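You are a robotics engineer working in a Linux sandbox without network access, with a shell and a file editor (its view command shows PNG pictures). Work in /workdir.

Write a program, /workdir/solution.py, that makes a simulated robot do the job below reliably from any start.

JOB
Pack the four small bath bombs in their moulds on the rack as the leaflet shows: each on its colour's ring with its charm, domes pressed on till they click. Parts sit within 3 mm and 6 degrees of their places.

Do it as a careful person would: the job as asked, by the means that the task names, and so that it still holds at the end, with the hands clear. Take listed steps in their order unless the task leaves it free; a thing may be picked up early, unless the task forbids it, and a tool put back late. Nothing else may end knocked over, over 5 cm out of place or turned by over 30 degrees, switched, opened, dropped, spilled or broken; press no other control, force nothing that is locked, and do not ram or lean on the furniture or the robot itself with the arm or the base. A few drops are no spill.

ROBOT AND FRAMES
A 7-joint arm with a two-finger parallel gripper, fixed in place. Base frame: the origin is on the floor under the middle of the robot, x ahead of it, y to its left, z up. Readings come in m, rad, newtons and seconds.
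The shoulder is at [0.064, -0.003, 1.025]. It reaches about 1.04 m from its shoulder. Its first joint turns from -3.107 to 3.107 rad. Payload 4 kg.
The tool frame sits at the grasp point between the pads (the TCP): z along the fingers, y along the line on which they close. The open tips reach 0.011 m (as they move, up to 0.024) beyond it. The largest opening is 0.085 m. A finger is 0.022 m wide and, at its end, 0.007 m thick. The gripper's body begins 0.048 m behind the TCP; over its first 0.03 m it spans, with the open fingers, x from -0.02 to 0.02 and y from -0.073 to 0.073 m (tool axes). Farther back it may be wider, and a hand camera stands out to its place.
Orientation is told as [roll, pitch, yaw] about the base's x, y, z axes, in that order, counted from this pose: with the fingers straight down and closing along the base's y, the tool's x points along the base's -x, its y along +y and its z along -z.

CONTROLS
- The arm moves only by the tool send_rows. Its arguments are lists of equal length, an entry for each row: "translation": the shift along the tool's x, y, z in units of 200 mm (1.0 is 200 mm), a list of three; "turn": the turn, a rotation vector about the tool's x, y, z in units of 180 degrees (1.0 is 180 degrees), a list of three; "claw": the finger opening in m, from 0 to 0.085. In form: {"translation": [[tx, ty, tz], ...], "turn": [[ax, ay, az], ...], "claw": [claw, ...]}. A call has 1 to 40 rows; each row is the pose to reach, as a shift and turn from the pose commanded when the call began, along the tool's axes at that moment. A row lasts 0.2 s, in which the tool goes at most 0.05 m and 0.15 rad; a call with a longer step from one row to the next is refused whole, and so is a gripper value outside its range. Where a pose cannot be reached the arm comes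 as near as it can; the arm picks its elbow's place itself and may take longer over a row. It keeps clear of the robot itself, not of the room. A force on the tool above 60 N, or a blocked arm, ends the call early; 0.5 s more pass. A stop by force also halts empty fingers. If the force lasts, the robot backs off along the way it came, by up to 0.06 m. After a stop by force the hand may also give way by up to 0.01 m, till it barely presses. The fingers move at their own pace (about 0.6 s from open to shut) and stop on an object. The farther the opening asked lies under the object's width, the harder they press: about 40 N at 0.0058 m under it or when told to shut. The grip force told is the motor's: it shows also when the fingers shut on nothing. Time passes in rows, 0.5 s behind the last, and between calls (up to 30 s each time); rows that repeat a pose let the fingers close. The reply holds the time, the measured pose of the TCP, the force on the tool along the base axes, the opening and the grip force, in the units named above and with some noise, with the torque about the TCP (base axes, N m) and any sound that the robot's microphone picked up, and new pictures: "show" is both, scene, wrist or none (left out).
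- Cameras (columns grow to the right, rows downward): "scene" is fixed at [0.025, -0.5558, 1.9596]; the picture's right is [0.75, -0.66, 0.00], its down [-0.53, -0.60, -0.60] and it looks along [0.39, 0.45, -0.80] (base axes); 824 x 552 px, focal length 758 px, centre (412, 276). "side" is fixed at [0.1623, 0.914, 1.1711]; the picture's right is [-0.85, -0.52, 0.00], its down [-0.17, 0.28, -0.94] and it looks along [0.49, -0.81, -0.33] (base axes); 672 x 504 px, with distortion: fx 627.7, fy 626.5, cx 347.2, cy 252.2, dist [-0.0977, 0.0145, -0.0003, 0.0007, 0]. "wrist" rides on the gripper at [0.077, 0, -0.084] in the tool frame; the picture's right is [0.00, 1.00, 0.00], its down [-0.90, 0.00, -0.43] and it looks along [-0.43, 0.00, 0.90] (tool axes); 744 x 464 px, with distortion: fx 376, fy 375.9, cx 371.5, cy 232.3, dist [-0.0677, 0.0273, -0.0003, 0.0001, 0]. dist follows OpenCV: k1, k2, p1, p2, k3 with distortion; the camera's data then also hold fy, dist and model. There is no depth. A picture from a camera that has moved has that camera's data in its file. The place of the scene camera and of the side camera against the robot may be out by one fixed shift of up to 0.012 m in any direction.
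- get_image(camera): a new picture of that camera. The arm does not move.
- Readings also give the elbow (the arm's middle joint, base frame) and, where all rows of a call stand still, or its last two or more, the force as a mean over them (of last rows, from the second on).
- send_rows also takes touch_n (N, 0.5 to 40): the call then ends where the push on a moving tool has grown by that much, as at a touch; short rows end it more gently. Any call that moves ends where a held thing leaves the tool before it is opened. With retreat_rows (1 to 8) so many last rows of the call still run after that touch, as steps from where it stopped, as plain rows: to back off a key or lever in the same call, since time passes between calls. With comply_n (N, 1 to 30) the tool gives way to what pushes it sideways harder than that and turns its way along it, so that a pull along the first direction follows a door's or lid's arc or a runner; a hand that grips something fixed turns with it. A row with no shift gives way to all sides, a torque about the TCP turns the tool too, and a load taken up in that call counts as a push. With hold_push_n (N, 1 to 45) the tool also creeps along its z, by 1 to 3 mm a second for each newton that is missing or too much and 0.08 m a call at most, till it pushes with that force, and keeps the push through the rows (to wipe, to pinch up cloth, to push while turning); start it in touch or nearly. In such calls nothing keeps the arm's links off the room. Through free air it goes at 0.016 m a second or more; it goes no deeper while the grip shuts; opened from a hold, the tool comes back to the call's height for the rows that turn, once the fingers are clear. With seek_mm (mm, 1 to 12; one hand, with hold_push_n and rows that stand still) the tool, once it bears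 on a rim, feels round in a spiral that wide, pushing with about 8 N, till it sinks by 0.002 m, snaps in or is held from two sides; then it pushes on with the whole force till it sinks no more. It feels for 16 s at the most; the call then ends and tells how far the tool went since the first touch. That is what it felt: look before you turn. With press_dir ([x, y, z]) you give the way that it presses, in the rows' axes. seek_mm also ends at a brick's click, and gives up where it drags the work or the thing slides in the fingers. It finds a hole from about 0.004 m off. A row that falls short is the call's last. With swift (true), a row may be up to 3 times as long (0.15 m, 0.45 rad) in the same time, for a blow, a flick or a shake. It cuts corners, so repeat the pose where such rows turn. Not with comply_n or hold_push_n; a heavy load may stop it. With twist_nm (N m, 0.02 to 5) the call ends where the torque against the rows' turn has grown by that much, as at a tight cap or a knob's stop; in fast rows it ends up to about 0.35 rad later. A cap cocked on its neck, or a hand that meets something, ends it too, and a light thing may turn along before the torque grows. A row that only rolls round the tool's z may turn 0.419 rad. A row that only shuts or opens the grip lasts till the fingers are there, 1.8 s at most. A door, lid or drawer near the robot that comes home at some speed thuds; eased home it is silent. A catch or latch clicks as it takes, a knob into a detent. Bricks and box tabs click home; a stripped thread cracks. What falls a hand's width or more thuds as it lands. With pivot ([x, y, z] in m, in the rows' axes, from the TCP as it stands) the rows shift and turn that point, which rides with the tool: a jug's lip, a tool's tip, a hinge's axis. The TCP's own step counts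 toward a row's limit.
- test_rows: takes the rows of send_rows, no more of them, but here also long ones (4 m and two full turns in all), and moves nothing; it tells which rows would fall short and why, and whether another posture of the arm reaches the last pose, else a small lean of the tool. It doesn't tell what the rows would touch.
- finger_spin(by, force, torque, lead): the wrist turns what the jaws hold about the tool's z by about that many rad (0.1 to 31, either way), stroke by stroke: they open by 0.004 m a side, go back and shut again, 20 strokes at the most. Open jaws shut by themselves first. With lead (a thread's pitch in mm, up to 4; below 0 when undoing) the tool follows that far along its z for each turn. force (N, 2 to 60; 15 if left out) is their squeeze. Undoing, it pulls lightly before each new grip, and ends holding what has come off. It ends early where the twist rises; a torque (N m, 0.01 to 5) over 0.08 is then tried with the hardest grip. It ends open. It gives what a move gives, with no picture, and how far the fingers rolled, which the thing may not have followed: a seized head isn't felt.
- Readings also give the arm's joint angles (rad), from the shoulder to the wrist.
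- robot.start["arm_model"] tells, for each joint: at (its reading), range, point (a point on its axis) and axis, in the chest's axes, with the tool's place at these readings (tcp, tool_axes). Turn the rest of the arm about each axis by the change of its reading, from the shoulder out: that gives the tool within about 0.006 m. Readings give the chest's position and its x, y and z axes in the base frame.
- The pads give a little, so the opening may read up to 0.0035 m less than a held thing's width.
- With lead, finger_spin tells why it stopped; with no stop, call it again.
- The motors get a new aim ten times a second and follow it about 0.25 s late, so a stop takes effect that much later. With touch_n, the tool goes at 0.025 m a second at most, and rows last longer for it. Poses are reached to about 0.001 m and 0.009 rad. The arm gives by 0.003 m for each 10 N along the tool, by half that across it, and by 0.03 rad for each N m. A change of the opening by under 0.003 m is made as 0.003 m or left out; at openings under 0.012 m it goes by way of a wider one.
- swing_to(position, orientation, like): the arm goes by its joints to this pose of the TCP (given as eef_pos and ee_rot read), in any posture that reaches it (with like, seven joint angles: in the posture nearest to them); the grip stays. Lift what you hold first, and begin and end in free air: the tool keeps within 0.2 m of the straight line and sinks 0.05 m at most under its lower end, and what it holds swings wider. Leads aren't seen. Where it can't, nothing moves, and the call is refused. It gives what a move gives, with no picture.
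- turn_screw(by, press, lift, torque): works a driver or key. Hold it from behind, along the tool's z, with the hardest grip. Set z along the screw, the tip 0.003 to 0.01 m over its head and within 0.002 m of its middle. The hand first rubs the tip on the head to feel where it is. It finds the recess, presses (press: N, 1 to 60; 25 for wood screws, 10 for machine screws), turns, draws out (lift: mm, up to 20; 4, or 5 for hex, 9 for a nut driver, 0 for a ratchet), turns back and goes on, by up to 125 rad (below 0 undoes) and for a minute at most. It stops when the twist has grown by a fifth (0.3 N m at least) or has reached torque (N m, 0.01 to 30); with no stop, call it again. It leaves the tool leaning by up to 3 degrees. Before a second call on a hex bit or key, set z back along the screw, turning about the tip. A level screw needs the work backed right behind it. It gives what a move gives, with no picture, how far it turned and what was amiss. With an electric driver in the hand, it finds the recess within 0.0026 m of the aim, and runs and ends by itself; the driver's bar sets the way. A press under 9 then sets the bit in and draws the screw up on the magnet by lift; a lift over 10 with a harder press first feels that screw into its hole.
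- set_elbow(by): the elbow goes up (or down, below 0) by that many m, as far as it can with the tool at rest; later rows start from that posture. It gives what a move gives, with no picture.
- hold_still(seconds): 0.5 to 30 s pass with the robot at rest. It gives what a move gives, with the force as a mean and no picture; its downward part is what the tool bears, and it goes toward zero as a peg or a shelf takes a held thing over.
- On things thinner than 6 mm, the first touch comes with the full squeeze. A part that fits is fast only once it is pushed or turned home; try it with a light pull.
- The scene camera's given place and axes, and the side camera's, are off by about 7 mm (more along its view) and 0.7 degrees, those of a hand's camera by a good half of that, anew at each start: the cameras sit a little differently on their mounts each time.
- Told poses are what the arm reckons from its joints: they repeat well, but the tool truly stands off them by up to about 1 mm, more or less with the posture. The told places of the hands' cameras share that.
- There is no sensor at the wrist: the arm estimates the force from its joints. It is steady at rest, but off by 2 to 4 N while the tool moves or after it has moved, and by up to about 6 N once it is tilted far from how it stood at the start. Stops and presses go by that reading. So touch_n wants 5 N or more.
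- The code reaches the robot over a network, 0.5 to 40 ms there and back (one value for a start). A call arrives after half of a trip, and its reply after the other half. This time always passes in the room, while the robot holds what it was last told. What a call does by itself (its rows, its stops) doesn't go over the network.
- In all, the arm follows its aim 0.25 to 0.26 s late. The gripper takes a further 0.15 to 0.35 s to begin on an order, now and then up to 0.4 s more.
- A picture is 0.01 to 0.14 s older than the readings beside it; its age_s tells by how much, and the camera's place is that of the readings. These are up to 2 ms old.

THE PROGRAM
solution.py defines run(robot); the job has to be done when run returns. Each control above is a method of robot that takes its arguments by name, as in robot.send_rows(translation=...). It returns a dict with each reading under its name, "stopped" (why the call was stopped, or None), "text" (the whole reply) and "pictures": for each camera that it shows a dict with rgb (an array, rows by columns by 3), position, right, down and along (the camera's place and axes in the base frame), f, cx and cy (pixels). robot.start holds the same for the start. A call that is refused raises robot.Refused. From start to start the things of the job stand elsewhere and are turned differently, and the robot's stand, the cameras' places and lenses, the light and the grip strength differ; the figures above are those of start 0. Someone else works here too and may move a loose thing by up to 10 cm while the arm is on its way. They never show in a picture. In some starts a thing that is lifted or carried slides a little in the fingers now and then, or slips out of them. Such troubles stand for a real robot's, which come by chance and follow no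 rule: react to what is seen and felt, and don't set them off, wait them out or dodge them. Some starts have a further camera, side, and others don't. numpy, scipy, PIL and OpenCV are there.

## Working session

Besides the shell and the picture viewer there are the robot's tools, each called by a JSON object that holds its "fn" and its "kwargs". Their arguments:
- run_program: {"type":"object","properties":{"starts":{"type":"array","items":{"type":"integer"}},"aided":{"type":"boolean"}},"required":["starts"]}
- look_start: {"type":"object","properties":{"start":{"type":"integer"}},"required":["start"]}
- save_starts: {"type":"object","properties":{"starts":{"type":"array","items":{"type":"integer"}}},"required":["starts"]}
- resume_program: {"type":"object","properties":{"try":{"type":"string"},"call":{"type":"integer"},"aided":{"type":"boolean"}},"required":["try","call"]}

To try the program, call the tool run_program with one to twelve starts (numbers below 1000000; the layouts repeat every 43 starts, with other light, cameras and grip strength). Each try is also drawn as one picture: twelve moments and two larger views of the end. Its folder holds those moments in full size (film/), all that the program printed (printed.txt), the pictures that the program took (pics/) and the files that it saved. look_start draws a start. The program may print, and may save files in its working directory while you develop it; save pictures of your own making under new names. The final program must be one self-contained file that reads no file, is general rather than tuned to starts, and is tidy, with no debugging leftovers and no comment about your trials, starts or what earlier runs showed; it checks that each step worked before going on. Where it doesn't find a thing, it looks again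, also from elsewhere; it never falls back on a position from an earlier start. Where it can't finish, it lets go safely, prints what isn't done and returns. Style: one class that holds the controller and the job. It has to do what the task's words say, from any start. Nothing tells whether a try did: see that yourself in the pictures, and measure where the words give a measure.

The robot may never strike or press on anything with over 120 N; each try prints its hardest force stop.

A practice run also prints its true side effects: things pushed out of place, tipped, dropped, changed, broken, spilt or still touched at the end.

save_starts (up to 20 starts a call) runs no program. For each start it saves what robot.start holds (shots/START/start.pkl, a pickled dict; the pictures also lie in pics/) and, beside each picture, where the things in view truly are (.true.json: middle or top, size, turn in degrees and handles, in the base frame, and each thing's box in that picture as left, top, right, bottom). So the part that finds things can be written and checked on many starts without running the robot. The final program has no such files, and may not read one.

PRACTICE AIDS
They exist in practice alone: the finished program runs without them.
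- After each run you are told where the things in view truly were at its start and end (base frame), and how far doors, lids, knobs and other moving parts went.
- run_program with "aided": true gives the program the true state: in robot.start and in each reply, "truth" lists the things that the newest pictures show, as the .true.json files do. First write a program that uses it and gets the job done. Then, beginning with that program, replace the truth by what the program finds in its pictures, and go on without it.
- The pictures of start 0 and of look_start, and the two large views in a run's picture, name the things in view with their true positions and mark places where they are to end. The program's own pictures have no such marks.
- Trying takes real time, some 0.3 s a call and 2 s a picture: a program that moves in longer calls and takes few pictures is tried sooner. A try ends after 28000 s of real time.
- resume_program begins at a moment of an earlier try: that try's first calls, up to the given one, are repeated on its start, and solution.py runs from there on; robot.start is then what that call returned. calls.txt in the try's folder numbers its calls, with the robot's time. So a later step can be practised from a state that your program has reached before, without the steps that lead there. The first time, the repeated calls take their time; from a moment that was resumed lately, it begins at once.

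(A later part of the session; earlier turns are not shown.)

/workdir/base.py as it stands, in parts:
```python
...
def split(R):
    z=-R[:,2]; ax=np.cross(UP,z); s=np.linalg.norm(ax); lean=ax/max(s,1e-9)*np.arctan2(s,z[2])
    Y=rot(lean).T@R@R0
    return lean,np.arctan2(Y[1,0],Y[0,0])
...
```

{"fn": "run_program", "kwargs": {"starts": [108,113,114,116], "aided": true}}

```text
start 108: the program ran to its end; ended at 753 s after 263 calls; force stops 0; side effects: none; picture: runs/024_start108/film.png
truly, at the start (base frame, m): mould rack middle [0.576, 0.094, 0.749], turned -92.0 degrees; mould cup middle [0.469, -0.06, 0.758], turned -90.0 degrees; small pink bath ball middle [0.499, 0.353, 0.767], turned -90.0 degrees; red heart charm middle [0.432, 0.424, 0.756], turned -90.0 degrees; mould cup middle [0.469, -0.147, 0.758], turned -90.0 degrees; small yellow bath ball middle [0.499, 0.501, 0.767], turned -90.0 degrees; purple flower charm middle [0.433, 0.356, 0.756], turned -90.0 degrees; mould cup middle [0.469, -0.234, 0.758], turned -90.0 degrees; small green bath ball middle [0.499, 0.279, 0.767], turned -90.0 degrees; orange star charm middle [0.434, 0.492, 0.756], turned -90.0 degrees; mould cup middle [0.445, -0.334, 0.758], turned 139.0 degrees; small blue bath ball middle [0.499, 0.427, 0.767], turned -90.0 degrees; teal fish charm middle [0.433, 0.288, 0.756], turned -90.0 degrees; mould dome middle [0.555, -0.06, 0.769], turned -90.0 degrees; mould dome middle [0.555, -0.147, 0.769], turned -90.0 degrees; mould dome middle [0.555, -0.234, 0.769], turned -90.0 degrees
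truly, at the end (base frame, m): mould rack middle [0.576, 0.094, 0.749], turned -92.0 degrees; mould cup middle [0.621, 0.135, 0.765], turned 44.0 degrees; small pink bath ball middle [0.621, 0.136, 0.782], turned 163.0 degrees; red heart charm middle [0.621, 0.135, 0.806], turned -91.0 degrees; mould cup middle [0.618, 0.05, 0.765], turned 13.0 degrees; small yellow bath ball middle [0.618, 0.05, 0.782], turned 134.0 degrees; purple flower charm middle [0.618, 0.05, 0.806], turned 88.0 degrees; mould cup middle [0.534, 0.138, 0.765], turned 178.0 degrees; small green bath ball middle [0.534, 0.138, 0.782], turned 103.0 degrees; orange star charm middle [0.534, 0.139, 0.806], turned -20.0 degrees; mould cup middle [0.532, 0.052, 0.765], turned 48.0 degrees; small blue bath ball middle [0.532, 0.052, 0.782], turned 32.0 degrees; teal fish charm middle [0.533, 0.052, 0.806], turned -92.0 degrees; mould dome middle [0.621, 0.135, 0.797], turned -137.0 degrees; mould dome middle [0.618, 0.05, 0.797], turned -32.0 degrees; mould dome middle [0.534, 0.138, 0.797], turned -31.0 degrees

228   669   at grasp True [0.1,-0.1,0.1] support=0.96 agreement=0.96 sure=1.00 n0 dome [554.4,-233.0,769.1] t0.0 | err [-0.6,1.0,0.1] t0
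229   671     claw 52.5 56.7 11.4
230   675   in hand [-0.0,0.0,0.5] 0.0 support=0.87 agreement=0.89 sure=1.00 n0 dome [533.6,138.5,858.3] t0.1 | err [-0.4,0.5,-0.7] t1
231   678     guarded free [0.7,0.3,-0.7] [ 1.3 -1.2  0.2]
232   679     guarded free [-0.1,0.1,0.8] [ 2.2  0.4 -0.4]
233   681     guarded free [-0.4,-0.2,0.8] [ 2.2 -0.1  2.1]
233   681   set down True [-0.4,-0.2,-0.7]
234   682     claw 67.0 67.2 0.0
237   689     guarded free [-0.4,-0.1,-0.2] [1.1 0.8 0.1]
238   691     guarded TOUCH [0.1,-0.0,7.8] [ 1.9 -0.3  1.2]
238   691   feel -0.2 [0.1,-0.0,-0.2] lean 0 [ 1.9 -0.3  1.2]
240   693     guarded free [0.5,0.2,3.8] [ 1.  -0.4 14.9]
241   694      heard: snap
241   694     guarded free [0.3,0.1,2.8] [ 0.1 -1.1 20.8]
242   695   press True 1
242   695 BRING dome blue
244   704   inspect True 2 dome [554.4,-319.9,768.7] t0.0 | err [-63.6,-369.9,-28.3] t0 support=0.95 agreement=0.96 sure=1.00 n0
244   704   plan cost 0.2 w 58.0 spare 14.0 lean 0->0 seated True lift 0.0 cpu 0.2
246   710     guarded free [0.4,-0.4,-0.4] [ 1.9 -0.2  0.4]
246   710   at grasp True [-0.1,0.1,0.1] support=0.99 agreement=0.99 sure=1.00 n0 dome [554.4,-319.9,768.7] t0.0 | err [-63.6,-369.9,-28.3] t0
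247   712     claw 52.5 56.7 11.4
248   717   in hand [-0.0,-0.0,-0.3] 0.0 support=0.66 agreement=0.66 sure=1.00 n0 dome [531.7,52.1,859.4] t0.4 | err [-2.3,-85.9,62.4] t0
249   720     guarded free [0.3,0.1,-0.9] [1.1 0.4 0.7]
250   722     guarded free [0.1,0.0,2.0] [ 1.5 -1.5  4.2]
250   722   set down True [0.2,0.0,0.5]
251   724     claw 67.0 67.2 0.1
254   730     guarded free [-0.8,-0.4,-0.0] [2.2 0.4 0.7]
255   733     guarded TOUCH [0.8,0.3,7.9] [2.1 0.2 2. ]
255   733   feel -0.1 [0.8,0.3,-0.1] lean 0 [2.1 0.2 2. ]
256   734     guarded free [0.5,-0.2,3.7] [1.  0.  8.7]
257   734     guarded free [0.7,-0.5,3.6] [ 0.5  0.4 16.5]
258   735      heard: snap
258   735     guarded free [0.5,-0.2,3.0] [-1.7 -0.5 22.3]
259   737   press True 1
259   737   home
263   754     claw 85.0 85.1 0.1
All four bath bombs are packed.
EVENTS
 59   197 stock [530.8,52.6,739.7] tray [472.9,390.5,749.7]
 61   209 stock [520.1,-205.7,739.7] tray [472.9,390.5,749.7]
120   377   ! stopped stopped in row 5: the held thing left the tool; the commanded pose is 
120   377   ! lost blue ball [499.2,420.2,868.3]
packed 16 calls 264 pics 121 time 753.5

start 113: the program ran to its end; ended at 764 s after 282 calls; force stops 0; side effects: none; picture: runs/024_start113/film.png
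truly, at the start (base frame, m): mould rack middle [0.705, -0.05, 0.749], turned -90.0 degrees; mould cup middle [0.602, -0.208, 0.758], turned -88.0 degrees; small pink bath ball middle [0.657, 0.216, 0.767], turned -91.0 degrees; red heart charm middle [0.592, 0.288, 0.756], turned -91.0 degrees; mould cup middle [0.605, -0.295, 0.758], turned -88.0 degrees; small yellow bath ball middle [0.659, 0.364, 0.767], turned -91.0 degrees; purple flower charm middle [0.591, 0.22, 0.756], turned -91.0 degrees; mould cup middle [0.608, -0.382, 0.758], turned -88.0 degrees; small green bath ball middle [0.656, 0.142, 0.767], turned -91.0 degrees; orange star charm middle [0.594, 0.356, 0.756], turned -91.0 degrees; mould cup middle [0.594, -0.497, 0.758], turned 42.0 degrees; small blue bath ball middle [0.658, 0.29, 0.767], turned -91.0 degrees; teal fish charm middle [0.582, 0.12, 0.752], turned -38.0 degrees; mould dome middle [0.688, -0.205, 0.769], turned -88.0 degrees; mould dome middle [0.691, -0.292, 0.769], turned -88.0 degrees; mould dome middle [0.694, -0.378, 0.769], turned -88.0 degrees
truly, at the end (base frame, m): mould rack middle [0.705, -0.05, 0.749], turned -90.0 degrees; mould cup middle [0.749, -0.007, 0.765], turned 167.0 degrees; small pink bath ball middle [0.748, -0.007, 0.782], turned 29.0 degrees; red heart charm middle [0.747, -0.007, 0.806], turned -89.0 degrees; mould cup middle [0.749, -0.093, 0.765], turned 136.0 degrees; small yellow bath ball middle [0.749, -0.093, 0.782], turned 133.0 degrees; purple flower charm middle [0.75, -0.093, 0.806], turned 149.0 degrees; mould cup middle [0.663, -0.007, 0.765], turned -177.0 degrees; small green bath ball middle [0.662, -0.007, 0.782], turned 105.0 degrees; orange star charm middle [0.663, -0.007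, 0.806], turned -90.0 degrees; mould cup middle [0.663, -0.093, 0.765], turned 77.0 degrees; small blue bath ball middle [0.663, -0.094, 0.782], turned 29.0 degrees; teal fish charm middle [0.663, -0.094, 0.806], turned -91.0 degrees; mould dome middle [0.749, -0.007, 0.797], turned 138.0 degrees; mould dome middle [0.749, -0.093, 0.797], turned -27.0 degrees; mould dome middle [0.663, -0.007, 0.797], turned -104.0 degrees
,0.0,-0.1] [-0.4  0.2 -0.2]
246   684     guarded free [0.7,0.1,0.3] [-0.5  0.2 -0.3]
247   685     guarded free [-0.5,-0.1,0.1] [-0.1  0.3 -0.7]
248   687     guarded TOUCH [-0.0,0.0,3.7] [ 0.4 -0.1  0.8]
248   687   set down True [-0.0,0.0,2.2]
249   689     claw 67.0 67.3 0.0
252   696     guarded free [-0.1,-0.1,-1.0] [0.1 0.4 0.6]
253   698     guarded TOUCH [0.8,-0.2,7.9] [0.  0.7 1. ]
253   698   feel -0.1 [0.9,-0.2,-0.1] lean 0 [0.  0.7 1. ]
255   700     guarded free [0.7,0.0,3.8] [-1.8  1.2 11.6]
256   701     guarded free [0.8,0.3,3.8] [-1.6  0.9 16.6]
257   702      heard: snap
257   702     guarded free [0.8,0.1,2.9] [-2.7  1.3 21.6]
258   703   press True 1
258   703 BRING dome blue
260   711   inspect True 2 dome [698.7,-465.9,769.5] t0.0 | err [-50.3,-372.9,-27.5] t0 support=0.95 agreement=0.93 sure=1.00 n0
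260   711   plan cost 1.9 w 58.0 spare 14.0 lean 22->22 seated True lift 0.0 cpu 0.1
262   717     guarded free [-0.0,0.3,0.0] [ 0.2 -0.2  0. ]
262   717   at grasp True [0.5,-0.8,-0.3] support=0.97 agreement=0.97 sure=1.00 n0 dome [698.7,-465.9,769.5] t0.0 | err [-50.3,-372.9,-27.5] t0
263   719     claw 52.5 55.9 21.0
264   723   rack True [0.7,0.2,0.0]
264   723   in hand [-0.0,-0.0,1.3] 0.0 support=0.69 agreement=0.69 sure=1.00 n0 dome [662.4,-94.3,859.9] t0.4 | err [-86.6,-1.3,62.9] t0
265   726     guarded free [-1.0,-0.6,-0.5] [ 0.  -0.3 -0.1]
266   726     guarded free [0.9,0.2,-0.2] [ 0.   0.3 -0.4]
267   727     guarded free [-0.8,0.5,-0.0] [ 0.2  0.4 -0.1]
268   729     guarded free [0.3,-0.3,2.5] [-0.2  0.5  4.6]
268   729   set down True [0.3,-0.3,1.0]
269   731     claw 67.0 67.3 0.1
272   739     guarded free [-0.1,-0.0,-0.2] [-0.1  0.3 -0.1]
273   741     guarded TOUCH [0.6,-0.1,7.8] [-0.5 -0.1  1.2]
273   741   feel -0.2 [0.6,-0.1,-0.2] lean 0 [-0.5 -0.1  1.2]
275   743     guarded free [0.5,0.1,3.8] [-1.4  0.3 11.7]
276   744     guarded free [0.5,-0.2,3.9] [-1.6  1.  16.6]
277   745      heard: snap
277   745     guarded free [0.2,0.1,3.0] [-4.   1.4 21.1]
278   746   press True 1
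278   746   home
282   764     claw 85.0 84.7 0.0
All four bath bombs are packed.
EVENTS
 57   171   fallen cup [634.0,-449.7,759.4] t0.7 | err [1.0,0.3,1.4] t0 support=0.96 agreement=0.89 sure=1.00 
114   334   at grasp False [-3.3,0.1,-1.5] support=0.78 sure=1.00 n0 green ball [657.4,142.7,771.3] t14.1 | er
115   336   ! pick failed green ball
188   543   misplacement fish 26.72 [0.6,-0.3,-0.7] 160.3
packed 16 calls 283 pics 121 time 763.5

start 114: the program ran to its end; ended at 888 s after 307 calls; force stops 0; side effects: none; picture: runs/024_start114/film.png
truly, at the start (base frame, m): mould rack middle [0.533, 0.045, 0.749], turned -90.0 degrees; mould cup middle [0.469, -0.109, 0.758], turned -90.0 degrees; small pink bath ball middle [0.503, 0.279, 0.767], turned 135.0 degrees; red heart charm middle [0.445, 0.344, 0.756], turned -90.0 degrees; mould cup middle [0.444, -0.186, 0.758], turned 175.0 degrees; small yellow bath ball middle [0.511, 0.421, 0.767], turned -90.0 degrees; purple flower charm middle [0.445, 0.276, 0.756], turned -90.0 degrees; mould cup middle [0.469, -0.283, 0.758], turned -90.0 degrees; small green bath ball middle [0.511, 0.199, 0.767], turned -90.0 degrees; orange star charm middle [0.446, 0.412, 0.756], turned -90.0 degrees; mould cup middle [0.444, -0.368, 0.758], turned -51.0 degrees; small blue bath ball middle [0.511, 0.347, 0.767], turned -90.0 degrees; teal fish charm middle [0.427, 0.182, 0.754], turned -42.0 degrees; mould dome middle [0.555, -0.109, 0.769], turned -90.0 degrees; mould dome middle [0.555, -0.196, 0.769], turned -90.0 degrees; mould dome middle [0.57, -0.281, 0.769], turned 10.0 degrees
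truly, at the end (base frame, m): mould rack middle [0.533, 0.045, 0.749], turned -90.0 degrees; mould cup middle [0.577, 0.088, 0.765], turned 135.0 degrees; small pink bath ball middle [0.576, 0.089, 0.782], turned -30.0 degrees; red heart charm middle [0.576, 0.089, 0.806], turned -89.0 degrees; mould cup middle [0.577, 0.002, 0.765], turned -53.0 degrees; small yellow bath ball middle [0.577, 0.003, 0.782], turned 61.0 degrees; purple flower charm middle [0.578, 0.003, 0.806], turned -149.0 degrees; mould cup middle [0.491, 0.088, 0.765], turned -145.0 degrees; small green bath ball middle [0.491, 0.088, 0.782], turned 29.0 degrees; orange star charm middle [0.492, 0.089, 0.806], turned -19.0 degrees; mould cup middle [0.491, 0.002, 0.765], turned 68.0 degrees; small blue bath ball middle [0.491, 0.002, 0.782], turned -15.0 degrees; teal fish charm middle [0.491, 0.002, 0.806], turned -88.0 degrees; mould dome middle [0.577, 0.088, 0.797], turned -180.0 degrees; mould dome middle [0.577, 0.002, 0.797], turned 105.0 degrees; mould dome middle [0.491, 0.088, 0.797], turned 161.0 degrees
upport=0.99 agreement=0.97 sure=1.00 n0 dome [570.2,-282.4,768.1] t0.2 | err [0.2,-1.4,-0.9] t0
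272   799     claw 52.5 56.8 14.9
273   806   in hand [-0.0,0.0,0.0] 0.0 support=0.66 agreement=0.66 sure=1.00 n0 dome [491.1,87.5,856.9] t0.3 | err [1.1,-0.5,-1.1] t0
274   809     guarded free [1.0,0.2,-0.0] [-0.5  0.3  1.3]
275   810     guarded free [-0.5,0.0,0.2] [-0.3 -0.7  0.9]
276   811     guarded free [-0.2,0.2,-0.0] [-1.3 -1.6  0.8]
277   813     guarded TOUCH [0.6,-0.6,4.3] [-1.2 -1.3  2.5]
277   813   set down True [0.5,-0.6,2.8]
278   814     claw 67.0 66.7 0.1
281   821     guarded free [-0.2,0.4,0.1] [-0.7 -0.7 -0.9]
282   823     guarded TOUCH [0.4,0.4,8.1] [-1.  -1.7  0.3]
282   823   feel 0.1 [0.4,0.4,0.1] lean 0 [-1.  -1.7  0.3]
284   825     guarded free [0.5,0.1,3.8] [-2.  -0.8 14.1]
285   826      heard: snap
285   826     guarded free [-0.1,0.6,2.9] [-4.1 -0.9 20.3]
286   828   press True 1
286   828 BRING dome blue
288   836   inspect True 2 dome [555.7,-371.3,768.0] t0.1 | err [-21.3,-373.3,-29.0] t0 support=0.95 agreement=0.95 sure=1.00 n0
288   836   plan cost 1.1 w 58.0 spare 14.0 lean 15->15 seated True lift 0.0 cpu 0.2
290   846     guarded free [-0.6,-0.2,-0.8] [ 0.2  0.2 -0.2]
290   846   at grasp True [0.3,0.1,0.5] support=0.97 agreement=0.97 sure=1.00 n0 dome [555.7,-371.3,768.0] t0.1 | err [-21.3,-373.3,-29.0] t0
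291   847     claw 52.5 56.4 14.4
292   854   in hand [-0.0,0.0,0.1] 0.0 support=0.67 agreement=0.65 sure=1.00 n0 dome [491.0,1.8,858.3] t0.3 | err [-86.0,-0.2,61.3] t0
293   857     guarded free [0.2,-0.0,-0.1] [-0.7 -0.7  1.3]
294   859     guarded free [0.6,0.1,3.4] [-2.3 -0.7  6.7]
294   859   set down True [0.6,0.1,2.0]
295   861     claw 67.0 66.7 0.1
298   868     guarded free [-0.8,0.7,0.1] [-0.8 -1.2  0. ]
299   870     guarded TOUCH [0.3,0.6,8.2] [-0.5 -0.2  0.9]
299   870   feel 0.2 [0.3,0.6,0.2] lean 0 [-0.5 -0.2  0.9]
301   872     guarded free [0.6,0.0,3.8] [-2.  -0.2 15.3]
302   873      heard: snap
302   873     guarded free [0.5,0.1,2.7] [-2.3 -0.7 20.4]
303   874   press True 1
303   874   home
307   888     claw 85.0 85.1 0.1
All four bath bombs are packed.
EVENTS
 56   195   home
127   428 stock [486.0,309.2,739.4] tray [486.2,309.3,749.4]
184   576   misplacement fish 5.31 [-1.5,0.1,0.1] 32.0
196   604   misplacement fish 4.11 [-1.2,0.2,-0.5] 24.7
208   629   misplacement fish 0.96 [-0.9,-0.2,-0.4] 5.9
218   654   misplacement fish 1.43 [-0.7,-0.3,-0.4] 8.6
packed 16 calls 308 pics 132 time 888.0

start 116: the program ran to its end; ended at 794 s after 273 calls; force stops 0; side effects: none; picture: runs/024_start116/film.png
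truly, at the start (base frame, m): mould rack middle [0.616, 0.0, 0.749], turned -90.0 degrees; mould cup middle [0.519, -0.16, 0.758], turned -90.0 degrees; small pink bath ball middle [0.561, 0.223, 0.767], turned -90.0 degrees; red heart charm middle [0.475, 0.359, 0.759], turned -119.0 degrees; mould cup middle [0.519, -0.247, 0.758], turned -90.0 degrees; small yellow bath ball middle [0.561, 0.371, 0.767], turned -90.0 degrees; purple flower charm middle [0.495, 0.226, 0.756], turned -90.0 degrees; mould cup middle [0.519, -0.334, 0.758], turned -90.0 degrees; small green bath ball middle [0.561, 0.149, 0.767], turned -90.0 degrees; orange star charm middle [0.539, 0.423, 0.748], turned -170.0 degrees; mould cup middle [0.519, -0.421, 0.758], turned -90.0 degrees; small blue bath ball middle [0.561, 0.297, 0.767], turned -90.0 degrees; teal fish charm middle [0.495, 0.158, 0.756], turned -90.0 degrees; mould dome middle [0.605, -0.16, 0.769], turned -90.0 degrees; mould dome middle [0.605, -0.247, 0.769], turned -90.0 degrees; mould dome middle [0.605, -0.334, 0.769], turned -90.0 degrees
truly, at the end (base frame, m): mould rack middle [0.616, 0.0, 0.749], turned -90.0 degrees; mould cup middle [0.66, -0.043, 0.765], turned -179.0 degrees; small pink bath ball middle [0.66, 0.043, 0.782], turned -149.0 degrees; red heart charm middle [0.659, 0.043, 0.806], turned -89.0 degrees; mould cup middle [0.66, 0.043, 0.765], turned -165.0 degrees; small yellow bath ball middle [0.66, -0.043, 0.782], turned -143.0 degrees; purple flower charm middle [0.66, -0.043, 0.806], turned 31.0 degrees; mould cup middle [0.574, -0.044, 0.765], turned 174.0 degrees; small green bath ball middle [0.574, 0.044, 0.782], turned 31.0 degrees; orange star charm middle [0.572, 0.045, 0.806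], turned 53.0 degrees; mould cup middle [0.574, 0.043, 0.765], turned 175.0 degrees; small blue bath ball middle [0.573, -0.043, 0.782], turned -45.0 degrees; teal fish charm middle [0.573, -0.044, 0.806], turned -90.0 degrees; mould dome middle [0.66, -0.043, 0.797], turned 76.0 degrees; mould dome middle [0.66, 0.043, 0.797], turned 89.0 degrees; mould dome middle [0.574, -0.044, 0.797], turned -30.0 degrees
6,1.5,-0.6] t0
240   716     claw 52.5 55.9 20.4
241   719   in hand [-0.0,-0.0,-0.1] 0.0 support=0.72 agreement=0.72 sure=1.00 n0 dome [572.9,-42.5,858.7] t0.3 | err [-1.1,0.5,-0.3] t0
242   722     guarded free [0.1,-0.3,-0.3] [1.4 0.3 1.8]
243   724     guarded free [0.2,-0.2,1.0] [2.8 0.7 3.9]
243   724   set down True [0.1,-0.2,-0.5]
244   725     claw 67.0 67.3 0.0
247   732     guarded free [0.1,0.1,-0.7] [ 2.7 -1.7  2. ]
248   734     guarded TOUCH [0.5,0.1,7.9] [ 1.3 -0.4  3.3]
248   734   feel -0.1 [0.5,0.1,-0.1] lean 0 [ 1.3 -0.4  3.3]
249   735     guarded free [0.5,-0.1,3.8] [-0.3 -0.6  8.8]
250   736     guarded free [0.3,0.0,3.6] [-0.1  0.5 13.6]
251   737      heard: snap
251   737     guarded free [0.8,0.0,3.1] [-0.8  0.2 19.9]
252   738   press True 1
252   738 BRING dome green
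254   745   inspect True 2 dome [604.4,-419.3,768.4] t0.1 | err [30.4,-375.3,-28.6] t0 support=0.97 agreement=0.97 sure=1.00 n0
254   745   plan cost 0.2 w 58.0 spare 14.0 lean 0->0 seated True lift 0.0 cpu 0.2
256   751     guarded free [0.2,-0.2,-0.0] [1.6 1.2 2.2]
256   751   at grasp True [0.3,-0.1,0.1] support=0.96 agreement=0.96 sure=1.00 n0 dome [604.4,-419.3,768.4] t0.1 | err [30.4,-375.3,-28.6] t0
257   753     claw 52.5 56.2 18.4
258   758   in hand [-0.0,-0.0,1.6] 0.0 support=0.77 agreement=0.77 sure=1.00 n0 dome [572.2,44.1,854.4] t0.1 | err [-86.8,1.1,57.4] t0
259   761     guarded free [-0.1,-0.4,0.3] [2.  0.6 1.4]
260   763     guarded TOUCH [0.1,0.2,5.1] [ 1.  -0.7  0.6]
260   763   set down True [0.1,0.2,3.6]
261   764     claw 67.0 67.7 0.1
264   771     guarded free [-0.0,0.1,0.4] [1.3 0.3 1.5]
265   773     guarded TOUCH [0.6,-0.3,8.0] [0.8 0.3 2.9]
265   773   feel 0.0 [0.6,-0.3,0.0] lean 0 [0.8 0.3 2.9]
266   774     guarded free [0.5,0.0,3.8] [0.1 1.  8.8]
267   775     guarded free [0.3,0.0,3.6] [-0.7  0.1 15.7]
268   776      heard: snap
268   776     guarded free [0.6,-0.2,2.9] [-3.1 -0.3 20.9]
269   777   press True 1
269   777   home
273   794     claw 85.0 84.7 0.1
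All four bath bombs are packed.
EVENTS
142   424 stock [534.3,260.8,739.5] tray [534.3,261.3,749.5]
174   533   at grasp False [0.7,2.2,1.7] misfit=0.54 support=0.97 lead=1.00 sure=1.00 n1 star [538.2,425.2,747
175   535   ! pick failed star
180   555   at grasp False [0.6,1.8,1.7] misfit=0.60 support=0.94 lead=1.00 sure=1.00 n1 star [538.4,425.2,747
181   556   ! pick failed star
196   604   misplacement heart 1.19 [0.0,0.7,-0.3] 10.7
packed 16 calls 274 pics 125 time 793.6
```

```bash
cd /workdir; awk '/BRING charm blue/{f=1} f{print} /BRING dome/{if(f)exit}' runs/024_start114/printed.txt | cut -c1-220 | head -90; cat tmp/dbg.py | head -190
```

```text
171   543 BRING charm blue
174   550   inspect True 3 fish [428.5,181.1,754.1] t21.6 y-42 | err [1.5,-0.9,0.1] t17 y-42 misfit=0.50 support=0.95 lead=0.29 sure=1.00 n3
174   550   plan cost 4.2 w 25.5 spare 14.0 lean 9->22 seated True lift 0.0 cpu 0.5
176   558     guarded free [0.7,-0.9,-0.1] [-0.2 -0.9  0.4]
176   558   at grasp True [0.4,0.5,0.8] misfit=0.42 support=0.99 lead=1.00 sure=1.00 n1 fish [428.5,181.1,754.1] t21.6 y-42 | err [1.5,-0.9,0.1] t17 y-42
177   560     claw 20.0 27.7 32.7
178   563   rack True [-0.9,0.0,0.0]
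178   563   in hand [0.0,0.0,0.0] 0.0 none fish [490.6,1.3,831.8] t0.2 y-90 | err [2.6,-0.7,-1.2] t6 y-67
179   565     guarded free [0.3,0.1,-0.0] [-1.6 -2.2  2. ]
180   566     guarded TOUCH [0.5,0.1,6.5] [-0.1 -0.7  1.4]
180   566   set down True [0.5,0.1,5.0]
181   568     claw 36.7 37.0 0.1
183   574   rack True [0.8,0.1,0.0]
184   576   inspect True 2 fish [489.6,1.7,805.5] t3.8 y-58 | err [1.6,-1.3,-0.5] t0 y-59 misfit=0.23 support=1.00 lead=0.34 sure=1.00 n2
184   576   misplacement fish 5.31 [-1.5,0.1,0.1] 32.0
184   576   plan cost 1.5 w 25.5 spare 14.0 lean 4->7 seated True lift 0.0 cpu 1.8
186   584     guarded free [-0.8,0.3,0.0] [-2.2 -1.8  0. ]
186   584   at grasp True [0.5,0.1,0.8] misfit=0.23 support=1.00 lead=1.00 sure=1.00 n1 fish [489.6,1.7,805.5] t3.8 y-58 | err [1.6,-1.3,-0.5] t0 y-59
187   586     claw 20.0 27.7 32.9
188   589   in hand [0.2,0.1,-1.2] 1.4 misfit=0.43 support=0.94 lead=1.00 sure=1.00 n1 fish [492.4,1.5,832.4] t0.5 y-91 | err [2.4,-1.5,0.4] t3 y-91
189   590     guarded free [-1.0,0.3,-0.1] [-3.  -1.5 -0.1]
190   591     guarded free [0.4,-0.6,0.2] [-3.8 -1.1 -0.2]
191   593     guarded free [0.1,0.4,0.2] [-3.2 -0.8  0.5]
192   595     guarded free [0.8,-0.3,2.4] [-0.2 -1.4  5.8]
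192   595   set down True [0.9,-0.2,0.9]
193   597     claw 36.7 37.3 0.1
196   604   inspect True 2 fish [489.9,1.7,804.9] t1.0 y-115 | err [0.9,-1.3,-1.1] t0 y-115 misfit=0.33 support=0.96 lead=1.00 sure=1.00 n2
196   604   misplacement fish 4.11 [-1.2,0.2,-0.5] 24.7
196   604   plan cost 1.4 w 25.5 spare 14.0 lean 1->0 seated True lift 0.0 cpu 1.5
198   611     guarded free [0.0,-0.6,-0.6] [-0.9 -1.  -1.4]
198   611   at grasp True [0.4,-0.3,1.0] misfit=0.17 support=1.00 lead=1.00 sure=1.00 n1 fish [489.9,1.7,804.9] t1.0 y-115 | err [0.9,-1.3,-1.1] t0 y-115
199   613     claw 20.0 27.7 32.5
200   615   in hand [0.1,0.1,-0.3] 2.9 misfit=0.20 support=1.00 lead=1.00 sure=1.00 n1 fish [492.1,1.8,832.1] t1.9 y-92 | err [1.1,-1.2,-0.9] t2 y-91
201   617     guarded free [-0.7,-0.1,-0.5] [ 0.3 -0.9 -0.3]
202   618     guarded free [0.8,0.4,0.6] [-0.9 -0.5 -0.4]
203   618     guarded free [0.2,-0.9,-0.5] [-1.8 -1.2  0.3]
204   621     guarded free [-0.0,0.3,1.2] [-1.7 -0.9  1.6]
204   621   set down True [-0.2,0.3,-0.3]
205   622     claw 36.7 37.3 0.1
208   629   inspect True 2 fish [490.2,1.3,805.1] t1.4 y-84 | err [1.2,-0.7,-0.9] t0 y-86 misfit=0.25 support=1.00 lead=1.00 sure=1.00 n2
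208   629   misplacement fish 0.96 [-0.9,-0.2,-0.4] 5.9
208   629   plan cost 1.4 w 25.5 spare 14.0 lean 1->0 seated True lift 0.0 cpu 1.7
210   636     guarded free [0.2,0.8,0.3] [-0.8 -1.3 -0.3]
210   636   at grasp True [0.2,-0.1,0.5] misfit=0.20 support=1.00 lead=1.00 sure=1.00 n1 fish [490.2,1.3,805.1] t1.4 y-84 | err [1.2,-0.7,-0.9] t0 y-86
211   638     claw 20.0 27.7 32.4
212   640   in hand [-0.1,0.1,-0.6] 3.1 misfit=0.19 support=1.00 lead=1.00 sure=1.00 n1 fish [491.4,0.9,831.7] t1.9 y-92 | err [1.4,-1.1,-0.3] t3 y-90
213   641     guarded free [0.1,-0.3,0.2] [ 0.4  0.5 -0.3]
214   644     guarded free [0.9,0.1,1.9] [-0.5  0.3  4.8]
214   644   set down True [0.8,0.1,0.4]
215   645     claw 36.7 37.3 0.0
218   654   inspect True 2 fish [490.4,1.4,805.0] t0.8 y-81 | err [1.4,-0.6,-1.0] t0 y-83 misfit=0.31 support=1.00 lead=1.00 sure=1.00 n2
218   654   misplacement fish 1.43 [-0.7,-0.3,-0.4] 8.6
218   654   plan cost 1.4 w 25.5 spare 14.0 lean 1->0 seated True lift 0.0 cpu 1.4
220   660     guarded free [-0.2,-0.3,-0.7] [-1.5 -0.7 -0.7]
220   660   at grasp True [0.2,-0.2,0.5] misfit=0.20 support=1.00 lead=1.00 sure=1.00 n1 fish [490.4,1.4,805.0] t0.8 y-81 | err [1.4,-0.6,-1.0] t0 y-83
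221   662     claw 20.0 27.7 31.9
222   664   in hand [0.0,0.0,-0.5] 2.7 misfit=0.21 support=1.00 lead=1.00 sure=1.00 n1 fish [492.4,1.3,832.4] t1.4 y-92 | err [1.4,-1.7,-0.6] t2 y-91
223   666     guarded free [0.3,0.3,0.2] [-0.4 -0.3 -0.1]
224   668     guarded free [0.6,0.2,1.7] [-2.3 -1.   3. ]
224   668   set down True [0.6,0.1,0.2]
225   669     claw 36.7 37.3 0.0
228   676   inspect True 2 fish [491.3,1.0,805.4] t1.6 y-88 | err [1.3,-1.0,-0.6] t0 y-88 misfit=0.29 support=1.00 lead=1.00 sure=1.00 n2
228   676   misplacement fish 0.45 [0.1,-0.5,-0.0] 3.0
228   676 REVIEW charm
230   683   misplacement heart 0.19 [0.2,-0.0,-0.1] 1.7
230   683   misplacement flower 0.38 [1.0,0.4,-0.6] 2.1
230   683   misplacement star 0.44 [0.9,0.2,-0.2] 4.0
230   683   misplacement fish 0.51 [0.4,-0.6,0.3] 4.0
230   683 BRING dome pink


# ---------------------------------------------------------------- practice only
import pickle, time, traceback
DROP, SEED, LAST, NEV = {}, 0, 'dome', 14
#SETTINGS
STAGES = STAGES[:STAGES.index(LAST) + 1]


class Recorder:
    def __init__(s, robot):
        s.robot, s.start, s.Refused, s.log = robot, robot.start, robot.Refused, []
        s.keep('start', {}, robot.start)

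    def keep(s, name, kw, r):
        r = dict(r)
        r['pictures'] = {k: {a: b for a, b in v.items() if a != 'rgb'} for k, v in (r.get('pictures') or {}).items()}
        s.log.append((name, kw, r))

    def __getattr__(s, name):
        def call(**kw):
            try:
                r = getattr(s.robot, name)(**kw)
            except s.Refused as e:
                s.log.append((name, kw, {'refused': str(e)})); print('!! REFUSED', name, e); raise
            s.keep(name, kw, r)
            return r
        return call


def mm(v): return str(np.round(np.asarray(v) * 1000, 1).tolist()).replace(' ', '')


class Debug(BathBombPacker):
    truth, now, events = [], 0, []

    def say(s, *a, loud=False):
        line = f'{len(s.robot.log) - 1:3d} {s.now:5.0f} ' + ' '.join(map(str, a))
        print(line)
        if loud: s.events.append(line)

    def absorb(s, r):
        super().absorb(r); s.now = r['time']
        if r.get('truth'): s.truth = r['truth']
        for l in r.get('text', '').splitlines():
            if l.startswith('heard'): s.say('    ', l, loud='snap' not in l)
        if s.stopped and 'as much as was asked' not in s.stopped: s.say('  ! stopped', s.stopped[:70], loud=True)

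    def tr(s, name, p):
        T = [t for t in s.truth if all(w in t['name'].split() for w in name.split()) and 'large' not in t['name']]
        return min(T, key=lambda t: np.linalg.norm(t['centre'] - p)) if T else None

    def cmp(s, name, q):
        t = s.tr(name, q.p); o = f'{name} {mm(q.p)} t{tilt(q.R) / DEG:.1f}' + (f' y{heading(q.R) / DEG:.0f}' if name in SYMMETRY else '')
        return o + (f" | err {mm(q.p - t['centre'])} t{t['tilt']}" + (f" y{t['yaw']:.0f}" if name in SYMMETRY else '') if t else '')

    def survey(s):
        r = super().survey()
        if r: s.say('rack', mm(s.rack.p), round(heading(s.rack.R) / DEG, 1), 'table', mm(s.table), 'mount', mm(s.mount), 'white', s.white, 'leaflet', s.leaflet and mm(s.leaflet.p))
        return r

    def travel(s, goal, *a, **k):
        s.carrying = s.held is not None; r = super().travel(goal, *a, **k); s.carrying = False
        if not r: s.say('  ! travel failed', mm(goal.p), mm(s.tool.p - goal.p), loud=not s.stopped)
        return r

    carrying, rng, drops = False, None, 0

    def command(s, control, **a):
        s.rng = s.rng or np.random.default_rng(int(np.abs(s.robot.start['eef_pos']).sum() * 1e6) + SEED)
        if s.carrying and s.held and len(a.get('claw', [])) > 6 and s.rng.random() < DROP.get(s.kind(s.held.part.name), 0):
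            n = len(a['claw']); k = int(s.rng.integers(2, n - 2)) if s.rng.random() < .4 else int(s.rng.integers(n // 2, n - 2))
            for key in ('translation', 'turn', 'claw'): a[key] = a[key][:k + 3]
            a['claw'][k:] = [float(min(s.width + .012, .085))] * len(a['claw'][k:])
            super().command(control, **a); s.stopped = 'the held thing left the tool'; s.drops += 1
            s.say('  TEST DROP', s.held.part.name, mm(s.tool.p), s.cmp(s.held.part.name, pose(np.append(s.tool.p[:2], .77)))); return False
        return super().command(control, **a)

    def go_home(s):
        s.say('  home', loud=bool(s.rack) and len(s.packed) < 16); return super().go_home()

    def fit_mount(s, shots, *a):
        r = super().fit_mount(shots, *a); s.say('  mount', len(shots), round(r[1], 2), mm(s.mount), loud=r[1] < .6); return r

    def holding(s):
        was = s.held; r = super().holding()
        if was and not r: s.say('  ! lost', was.part.name, mm(s.tool.p), loud=True)
        return r

    def feel(s, p, b):
        r = super().feel(p, b); s.say('  feel', r and mm(r), mm(s.tool.p + s.tip(0) * s.tool.R[:, 2] - placed(s.rack, p)), 'lean', round(tilt(s.tool.R @ FINGERS_DOWN) / DEG), s.force); return r

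    def take_stock(s, m, *a):
        r = super().take_stock(m, *a); s.say('stock', mm(m), 'tray', s.tray and mm(s.tray.p), loud=len(s.packed) > 0)
        for q in s.parts:
            if np.linalg.norm((q.p - m)[:2]) < .3 and not s.is_packed(q): s.say('     ', s.cmp(q.name, q))
        return r

    def track_rack(s, shots):
        old = s.rack; r = super().track_rack(shots)
        if not r or np.linalg.norm(s.rack.p - old.p) > .0007: s.say('  rack', r, mm(s.rack.p - old.p), loud=not r or np.linalg.norm(s.rack.p - old.p) > .003 and len(s.packed) > 0)
        return r

    def fit_part(s, name, shots, guess, spread, search=False):
        s.last = f = super().fit_part(name, shots, guess, spread, search); s.nviews = len(shots)
        return f

    def spot_fallen(s, kind, shots, middle):
        t = time.process_time(); s.last = r = super().spot_fallen(kind, shots, middle)
        s.say('  fallen', r and s.cmp(kind, r), s.qual(), f'cpu {time.process_time() - t:.1f}', loud=True); return r

    def qual(s):
        return ' '.join(f'{k}={float(v):.2f}' for k, v in vars(s.last).items() if k not in ('p','R','views')) + f" n{len(getattr(s.last, 'views', ''))}" if s.last else 'none'

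    def inspect(s, part, *a, **k):
        r = super().inspect(part, *a, **k); s.say('  inspect', r, s.nviews, s.cmp(part.name, part), s.qual(), loud=not r); return r

    def misplacement(s, part, colour):
        m = super().misplacement(part, colour); seat = s.seat(part.name, colour)
        if m < 100 and np.linalg.norm(part.p - seat.p) < .02:
            s.say('  misplacement', part.name, round(m, 2), mm(part.p - seat.p), round(s.turn_between(part.name, seat.R, part.R) / DEG, 1), loud=m > .7)
        return m

    def plan(s, part, seat):
        t = time.process_time(); r = super().plan(part, seat)
        if r:
            g = joined(part, r.grasp); e = joined(r.target, r.grasp)
            s.say(f'  plan cost {r.cost:.1f} w {mm(r.width)} spare {mm(r.spare)} lean {tilt(g.R @ FINGERS_DOWN) / DEG:.0f}->{tilt(e.R @ FINGERS_DOWN) / DEG:.0f}',
                  f'seated {r.target.seated} lift {mm(r.target.lift)} cpu {time.process_time() - t:.1f}', loud=not r.target.seated)
        else: s.say('  ! no plan', part.name, loud=True)
        return r

    def see_in_hand(s, shot):
        e = s.held.pose; super().see_in_hand(shot); r = s.held.pose; n = s.held.part.name
        s.say('  in hand', mm(r.p - e.p), round(s.turn_between(n, r.R, e.R) / DEG, 1), s.qual(), s.cmp(n, joined(s.tool, r)))

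    def is_still_there(s, part):
        r = super().is_still_there(part); s.say('  at grasp', r, s.last and mm(s.last.p - part.p), s.qual(), s.cmp(part.name, part), loud=not r); return r

    def set_claw(s, o):
        super().set_claw(o); s.say('    claw', mm(o), mm(s.width), s.grip)

    def pick(s, part, plan, *a):
        r = super().pick(part, plan, *a)
        if not r: s.say('  ! pick failed', part.name, loud=True)
        return r

    def move(s, goal, *a, **k):
        r = super().move(goal, *a, **k)
        if k.get('touch_n') or s.force[2] > 8: s.say('    guarded', 'free' if r else 'TOUCH', mm(s.tool.p - goal.p), s.force)
        return r

    def set_down(s, target, *a):
        r = super().set_down(target, *a); s.say('  set down', r, mm(joined(s.tool, s.held.pose).p - target.p), loud=not r); return r

    def press(s, d, seat):
        c = s.clicks; r = super().press(d, seat); s.say('  press', r, s.clicks - c, loud=s.clicks == c); return r

    def review(s, st):
        s.say('REVIEW', st); super().review(st)

    def bring(s, stage, colour):
        s.say('BRING', stage, colour); r = super().bring(stage, colour)
        if not r: s.say('!! FAILED', stage, colour, loud=True)
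        return r


def run(robot):
    rec = Recorder(robot); b = Debug(rec)
    try:
        b.run()
    except Exception:
        print(traceback.format_exc()[-600:])
    print('EVENTS'); print('\n'.join(e[:110] for e in b.events[:NEV])); print('packed', len(b.packed), 'calls', len(rec.log), 'pics', sum(bool(r.get('pictures')) for _, _, r in rec.log), 'time', b.now)
    pickle.dump(rec.log, open('log.pkl', 'wb'))
```

```bash
cd /workdir; cat > tmp/cs.py <<'EOF'
import glob,re,sys
import numpy as np
rows=[]
for f in sorted(glob.glob('runs/0[12][0-9]_*/printed.txt')):
    if f<'runs/017': continue
    L=open(f).read().splitlines()
    cur=None;name=None
    for l in L:
        m=re.search(r'BRING (\w+) (\w+)',l)
        if m: name={'pink':'heart','yellow':'flower','green':'star','blue':'fish'}[m[2]] if m[1]=='charm' else None; cur=None
        if not name: continue
        m=re.search(r'plan cost ([\d.]+) w ([\d.]+) spare [\d.]+ lean (\d+)->(\d+) seated (\w+)',l)
        if m: cur=dict(f=f[5:-12],n=l.split()[0],name=name,cost=float(m[1]),w=float(m[2]),l0=int(m[3]),l1=int(m[4]),seated=m[5]); continue
        if cur is None: continue
        m=re.search(r'claw ([\d.]+) ([\d.]+) ([\d.]+)',l)
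        if m and 'got' not in cur: cur['got']=float(m[2]); cur['F']=float(m[3])
        m=re.search(r'in hand .* y(-?\d+) \| err .* t(\d+) y(-?\d+)',l)
        if m: cur['hy']=int(m[1]); cur['ht']=int(m[3])
        m=re.search(r'set down (\w+) \[(.*)\]',l)
        if m: cur['sd']=m[2]
        m=re.search(r'inspect True .* y(-?\d+) \| err .* t(\d+) y(-?\d+)',l)
        if m and 'ht' in cur and 'sd' in cur:
            cur['et']=int(m[3]); rows.append(cur); cur=None
per={'heart':360,'fish':360,'star':72,'flower':60}
for name in per:
    print(name)
    for r in sorted([r for r in rows if r['name']==name and r['seated']=='True'],key=lambda r:r['w']):
        w=lambda a:(a+per[name]/2)%per[name]-per[name]/2
        d1,d2=w(r['ht']-r['hy']),w(r['et']-r['ht'])
        if name=='fish' or abs(d1)>4 or abs(d2)>4: print('  ',r['f'],r['n'],'w',r['w'],'got',r['got'],'F',r['F'],'lean',r['l0'],r['l1'],'inhand err',d1,'release',d2,'sd',r['sd'])
    R=[r for r in rows if r['name']==name and r['seated']=='True']
    print('  n',len(R),'widths',sorted(set((r['w']) for r in R)))
EOF
python -m tmp.cs
```

```text
heart
   017_start17 165 w 24.8 got 24.8 F 20.0 lean 1 0 inhand err -16.0 release 0.0 sd 0.6,-0.3,0.2
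  n 30 widths [21.4, 22.5, 22.6, 22.7, 24.3, 24.6, 24.7, 24.8]
fish
   020_start24 253 w 15.2 got 16.0 F 16.4 lean 4 0 inhand err -1.0 release -1.0 sd 0.1,0.2,-0.2
   023_start111 165 w 15.2 got 16.1 F 17.7 lean 1 0 inhand err 0.0 release -1.0 sd 0.5,-0.1,0.3
   020_start20 196 w 15.5 got 16.0 F 17.6 lean 0 0 inhand err 0.0 release -3.0 sd 0.4,-0.1,0.9
   022_start86 155 w 15.5 got 16.1 F 20.8 lean 2 0 inhand err 0.0 release -3.0 sd 0.6,0.2,0.2
   022_start93 164 w 15.5 got 16.0 F 21.8 lean 2 0 inhand err 4.0 release 1.0 sd 0.7,0.4,0.2
   022_start95 186 w 15.5 got 16.1 F 16.4 lean 2 0 inhand err 3.0 release 0.0 sd 0.4,0.3,-0.2
   017_start17 220 w 15.6 got 16.0 F 22.2 lean 2 0 inhand err -3.0 release -1.0 sd 0.5,0.4,0.3
   023_start102 166 w 15.6 got 16.0 F 20.2 lean 1 0 inhand err -3.0 release 0.0 sd 1.0,0.4,1.0
   023_start108 268 w 15.6 got 16.1 F 19.5 lean 3 0 inhand err 0.0 release 6.0 sd 0.4,0.0,0.0
   023_start98 164 w 15.6 got 16.1 F 17.7 lean 2 0 inhand err -5.0 release 0.0 sd 0.3,-0.4,-0.1
   024_start113 176 w 25.1 got 27.4 F 39.7 lean 11 30 inhand err 5.0 release 0.0 sd 1.1,0.4,2.3
   017_start15 261 w 25.3 got 27.3 F 26.2 lean 52 37 inhand err 0.0 release -1.0 sd 0.8,-0.2,0.3
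   017_start26 209 w 25.3 got 27.4 F 22.3 lean 38 52 inhand err 1.0 release 0.0 sd -0.1,-0.1,1.9
   017_start10 169 w 25.5 got 27.6 F 41.8 lean 2 0 inhand err -2.0 release -2.0 sd -0.1,-0.2,1.4
   017_start15 271 w 25.5 got 27.5 F 25.3 lean 1 0 inhand err -1.0 release -1.0 sd 1.1,-0.4,1.3
   017_start19 183 w 25.5 got 27.5 F 31.5 lean 52 37 inhand err 1.0 release 0.0 sd 0.8,-0.2,-0.1
   017_start19 194 w 25.5 got 27.5 F 33.3 lean 2 0 inhand err -1.0 release 1.0 sd 0.7,-0.4,0.7
   017_start21 184 w 25.5 got 27.7 F 24.3 lean 4 7 inhand err -2.0 release -1.0 sd 1.1,0.1,-0.6
   017_start26 219 w 25.5 got 27.7 F 24.7 lean 2 0 inhand err -1.0 release -1.0 sd 0.7,-1.0,1.2
   017_start29 167 w 25.5 got 27.5 F 30.5 lean 55 30 inhand err -1.0 release 1.0 sd -0.6,-0.6,0.2
   017_start8 165 w 25.5 got 27.5 F 43.7 lean 10 0 inhand err -1.0 release 1.0 sd 0.5,0.2,0.5
   020_start21 170 w 25.5 got 27.7 F 24.2 lean 5 7 inhand err -1.0 release 1.0 sd 0.1,-0.1,-0.1
   020_start23 211 w 25.5 got 27.5 F 27.4 lean 25 22 inhand err -1.0 release -2.0 sd 0.6,0.2,1.6
   022_start90 152 w 25.5 got 27.6 F 35.7 lean 7 7 inhand err 0.0 release -1.0 sd 1.2,-0.1,0.4
   022_start92 211 w 25.5 got 27.7 F 39.4 lean 1 0 inhand err 1.0 release 1.0 sd 0.2,-0.8,2.1
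   022_start93 174 w 25.5 got 27.6 F 32.6 lean 2 0 inhand err 0.0 release 1.0 sd 0.4,-0.3,0.3
   022_start97 159 w 25.5 got 27.6 F 31.4 lean 9 7 inhand err 0.0 release 1.0 sd 0.5,-0.4,-0.0
   023_start100 166 w 25.5 got 27.5 F 23.1 lean 6 8 inhand err 2.0 release 1.0 sd 0.2,0.7,-0.2
   023_start97 153 w 25.5 got 27.6 F 31.3 lean 9 7 inhand err 0.0 release 2.0 sd -0.1,0.7,-0.3
   023_start98 174 w 25.5 got 27.5 F 26.1 lean 1 0 inhand err 1.0 release 0.0 sd 0.5,0.1,-0.1
   024_start108 178 w 25.5 got 27.6 F 20.7 lean 0 0 inhand err -1.0 release -2.0 sd 1.1,-0.7,-0.1
   024_start113 188 w 25.5 got 27.8 F 39.6 lean 1 0 inhand err 0.0 release -2.0 sd 0.3,-0.1,-1.0
   024_start114 174 w 25.5 got 27.7 F 32.7 lean 9 22 inhand err 23.0 release 8.0 sd 0.5,0.1,5.0
   024_start114 184 w 25.5 got 27.7 F 32.9 lean 4 7 inhand err 0.0 release -24.0 sd 0.9,-0.2,0.9
   024_start114 196 w 25.5 got 27.7 F 32.5 lean 1 0 inhand err 1.0 release 5.0 sd -0.2,0.3,-0.3
   024_start114 208 w 25.5 got 27.7 F 32.4 lean 1 0 inhand err 2.0 release 7.0 sd 0.8,0.1,0.4
   024_start114 218 w 25.5 got 27.7 F 31.9 lean 1 0 inhand err 1.0 release 3.0 sd 0.6,0.1,0.2
   024_start116 158 w 25.5 got 27.8 F 42.3 lean 5 7 inhand err 0.0 release 1.0 sd 1.0,-0.2,1.7
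  n 38 widths [15.2, 15.5, 15.6, 25.1, 25.3, 25.5]
star
   022_start92 186 w 24.2 got 25.4 F 38.9 lean 2 0 inhand err -25.0 release 0.0 sd -0.1,0.1,-0.1
  n 30 widths [22.9, 23.1, 23.9, 24.1, 24.2]
flower
   022_start90 123 w 25.6 got 26.0 F 21.4 lean 7 7 inhand err -1.0 release 12.0 sd 0.6,0.3,-0.7
  n 28 widths [23.2, 23.3, 25.3, 25.5, 25.6]
```

```bash
cd /workdir; python - <<'EOF'
from tmp.ed import sub
sub('tmp/dbg.py', "        print(line)\n", "        TRACE.append(line)\n")
sub('tmp/dbg.py', "#SETTINGS\n", "TRACE = []\n#SETTINGS\n")
sub('tmp/dbg.py', "    pickle.dump(rec.log, open('log.pkl', 'wb'))", "    pickle.dump(rec.log, open('log.pkl', 'wb')); open('trace.txt', 'w').write('\\n'.join(TRACE) + '\\n')")
EOF
cat tmp/smoke.py; python -m tmp.mk dbg; python -m tmp.smoke 024_start108 60 | tail -5; rm -f trace.txt log.pkl
```

```text
import sys,importlib.util,io,contextlib,os
from tmp.rp import Replay,Stop
spec=importlib.util.spec_from_file_location('sol','/workdir/solution.py'); m=importlib.util.module_from_spec(spec); spec.loader.exec_module(m)
if hasattr(m,'DROP'): m.DROP.clear()
r=Replay(sys.argv[1] if sys.argv[1:] else '017_start8',int(sys.argv[2]) if sys.argv[2:] else 45); o=io.StringIO()
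try:
    with contextlib.redirect_stdout(o): m.run(r)
except Stop: print('stopped at',r.k)
print(o.getvalue()[-700:])
if os.path.exists('log.pkl'): os.remove('log.pkl')
1732 lines

EVENTS
 59   197 stock [530.8,52.6,739.7] tray [472.9,390.5,749.7]
packed 3 calls 61 pics 32 time 206.0
```

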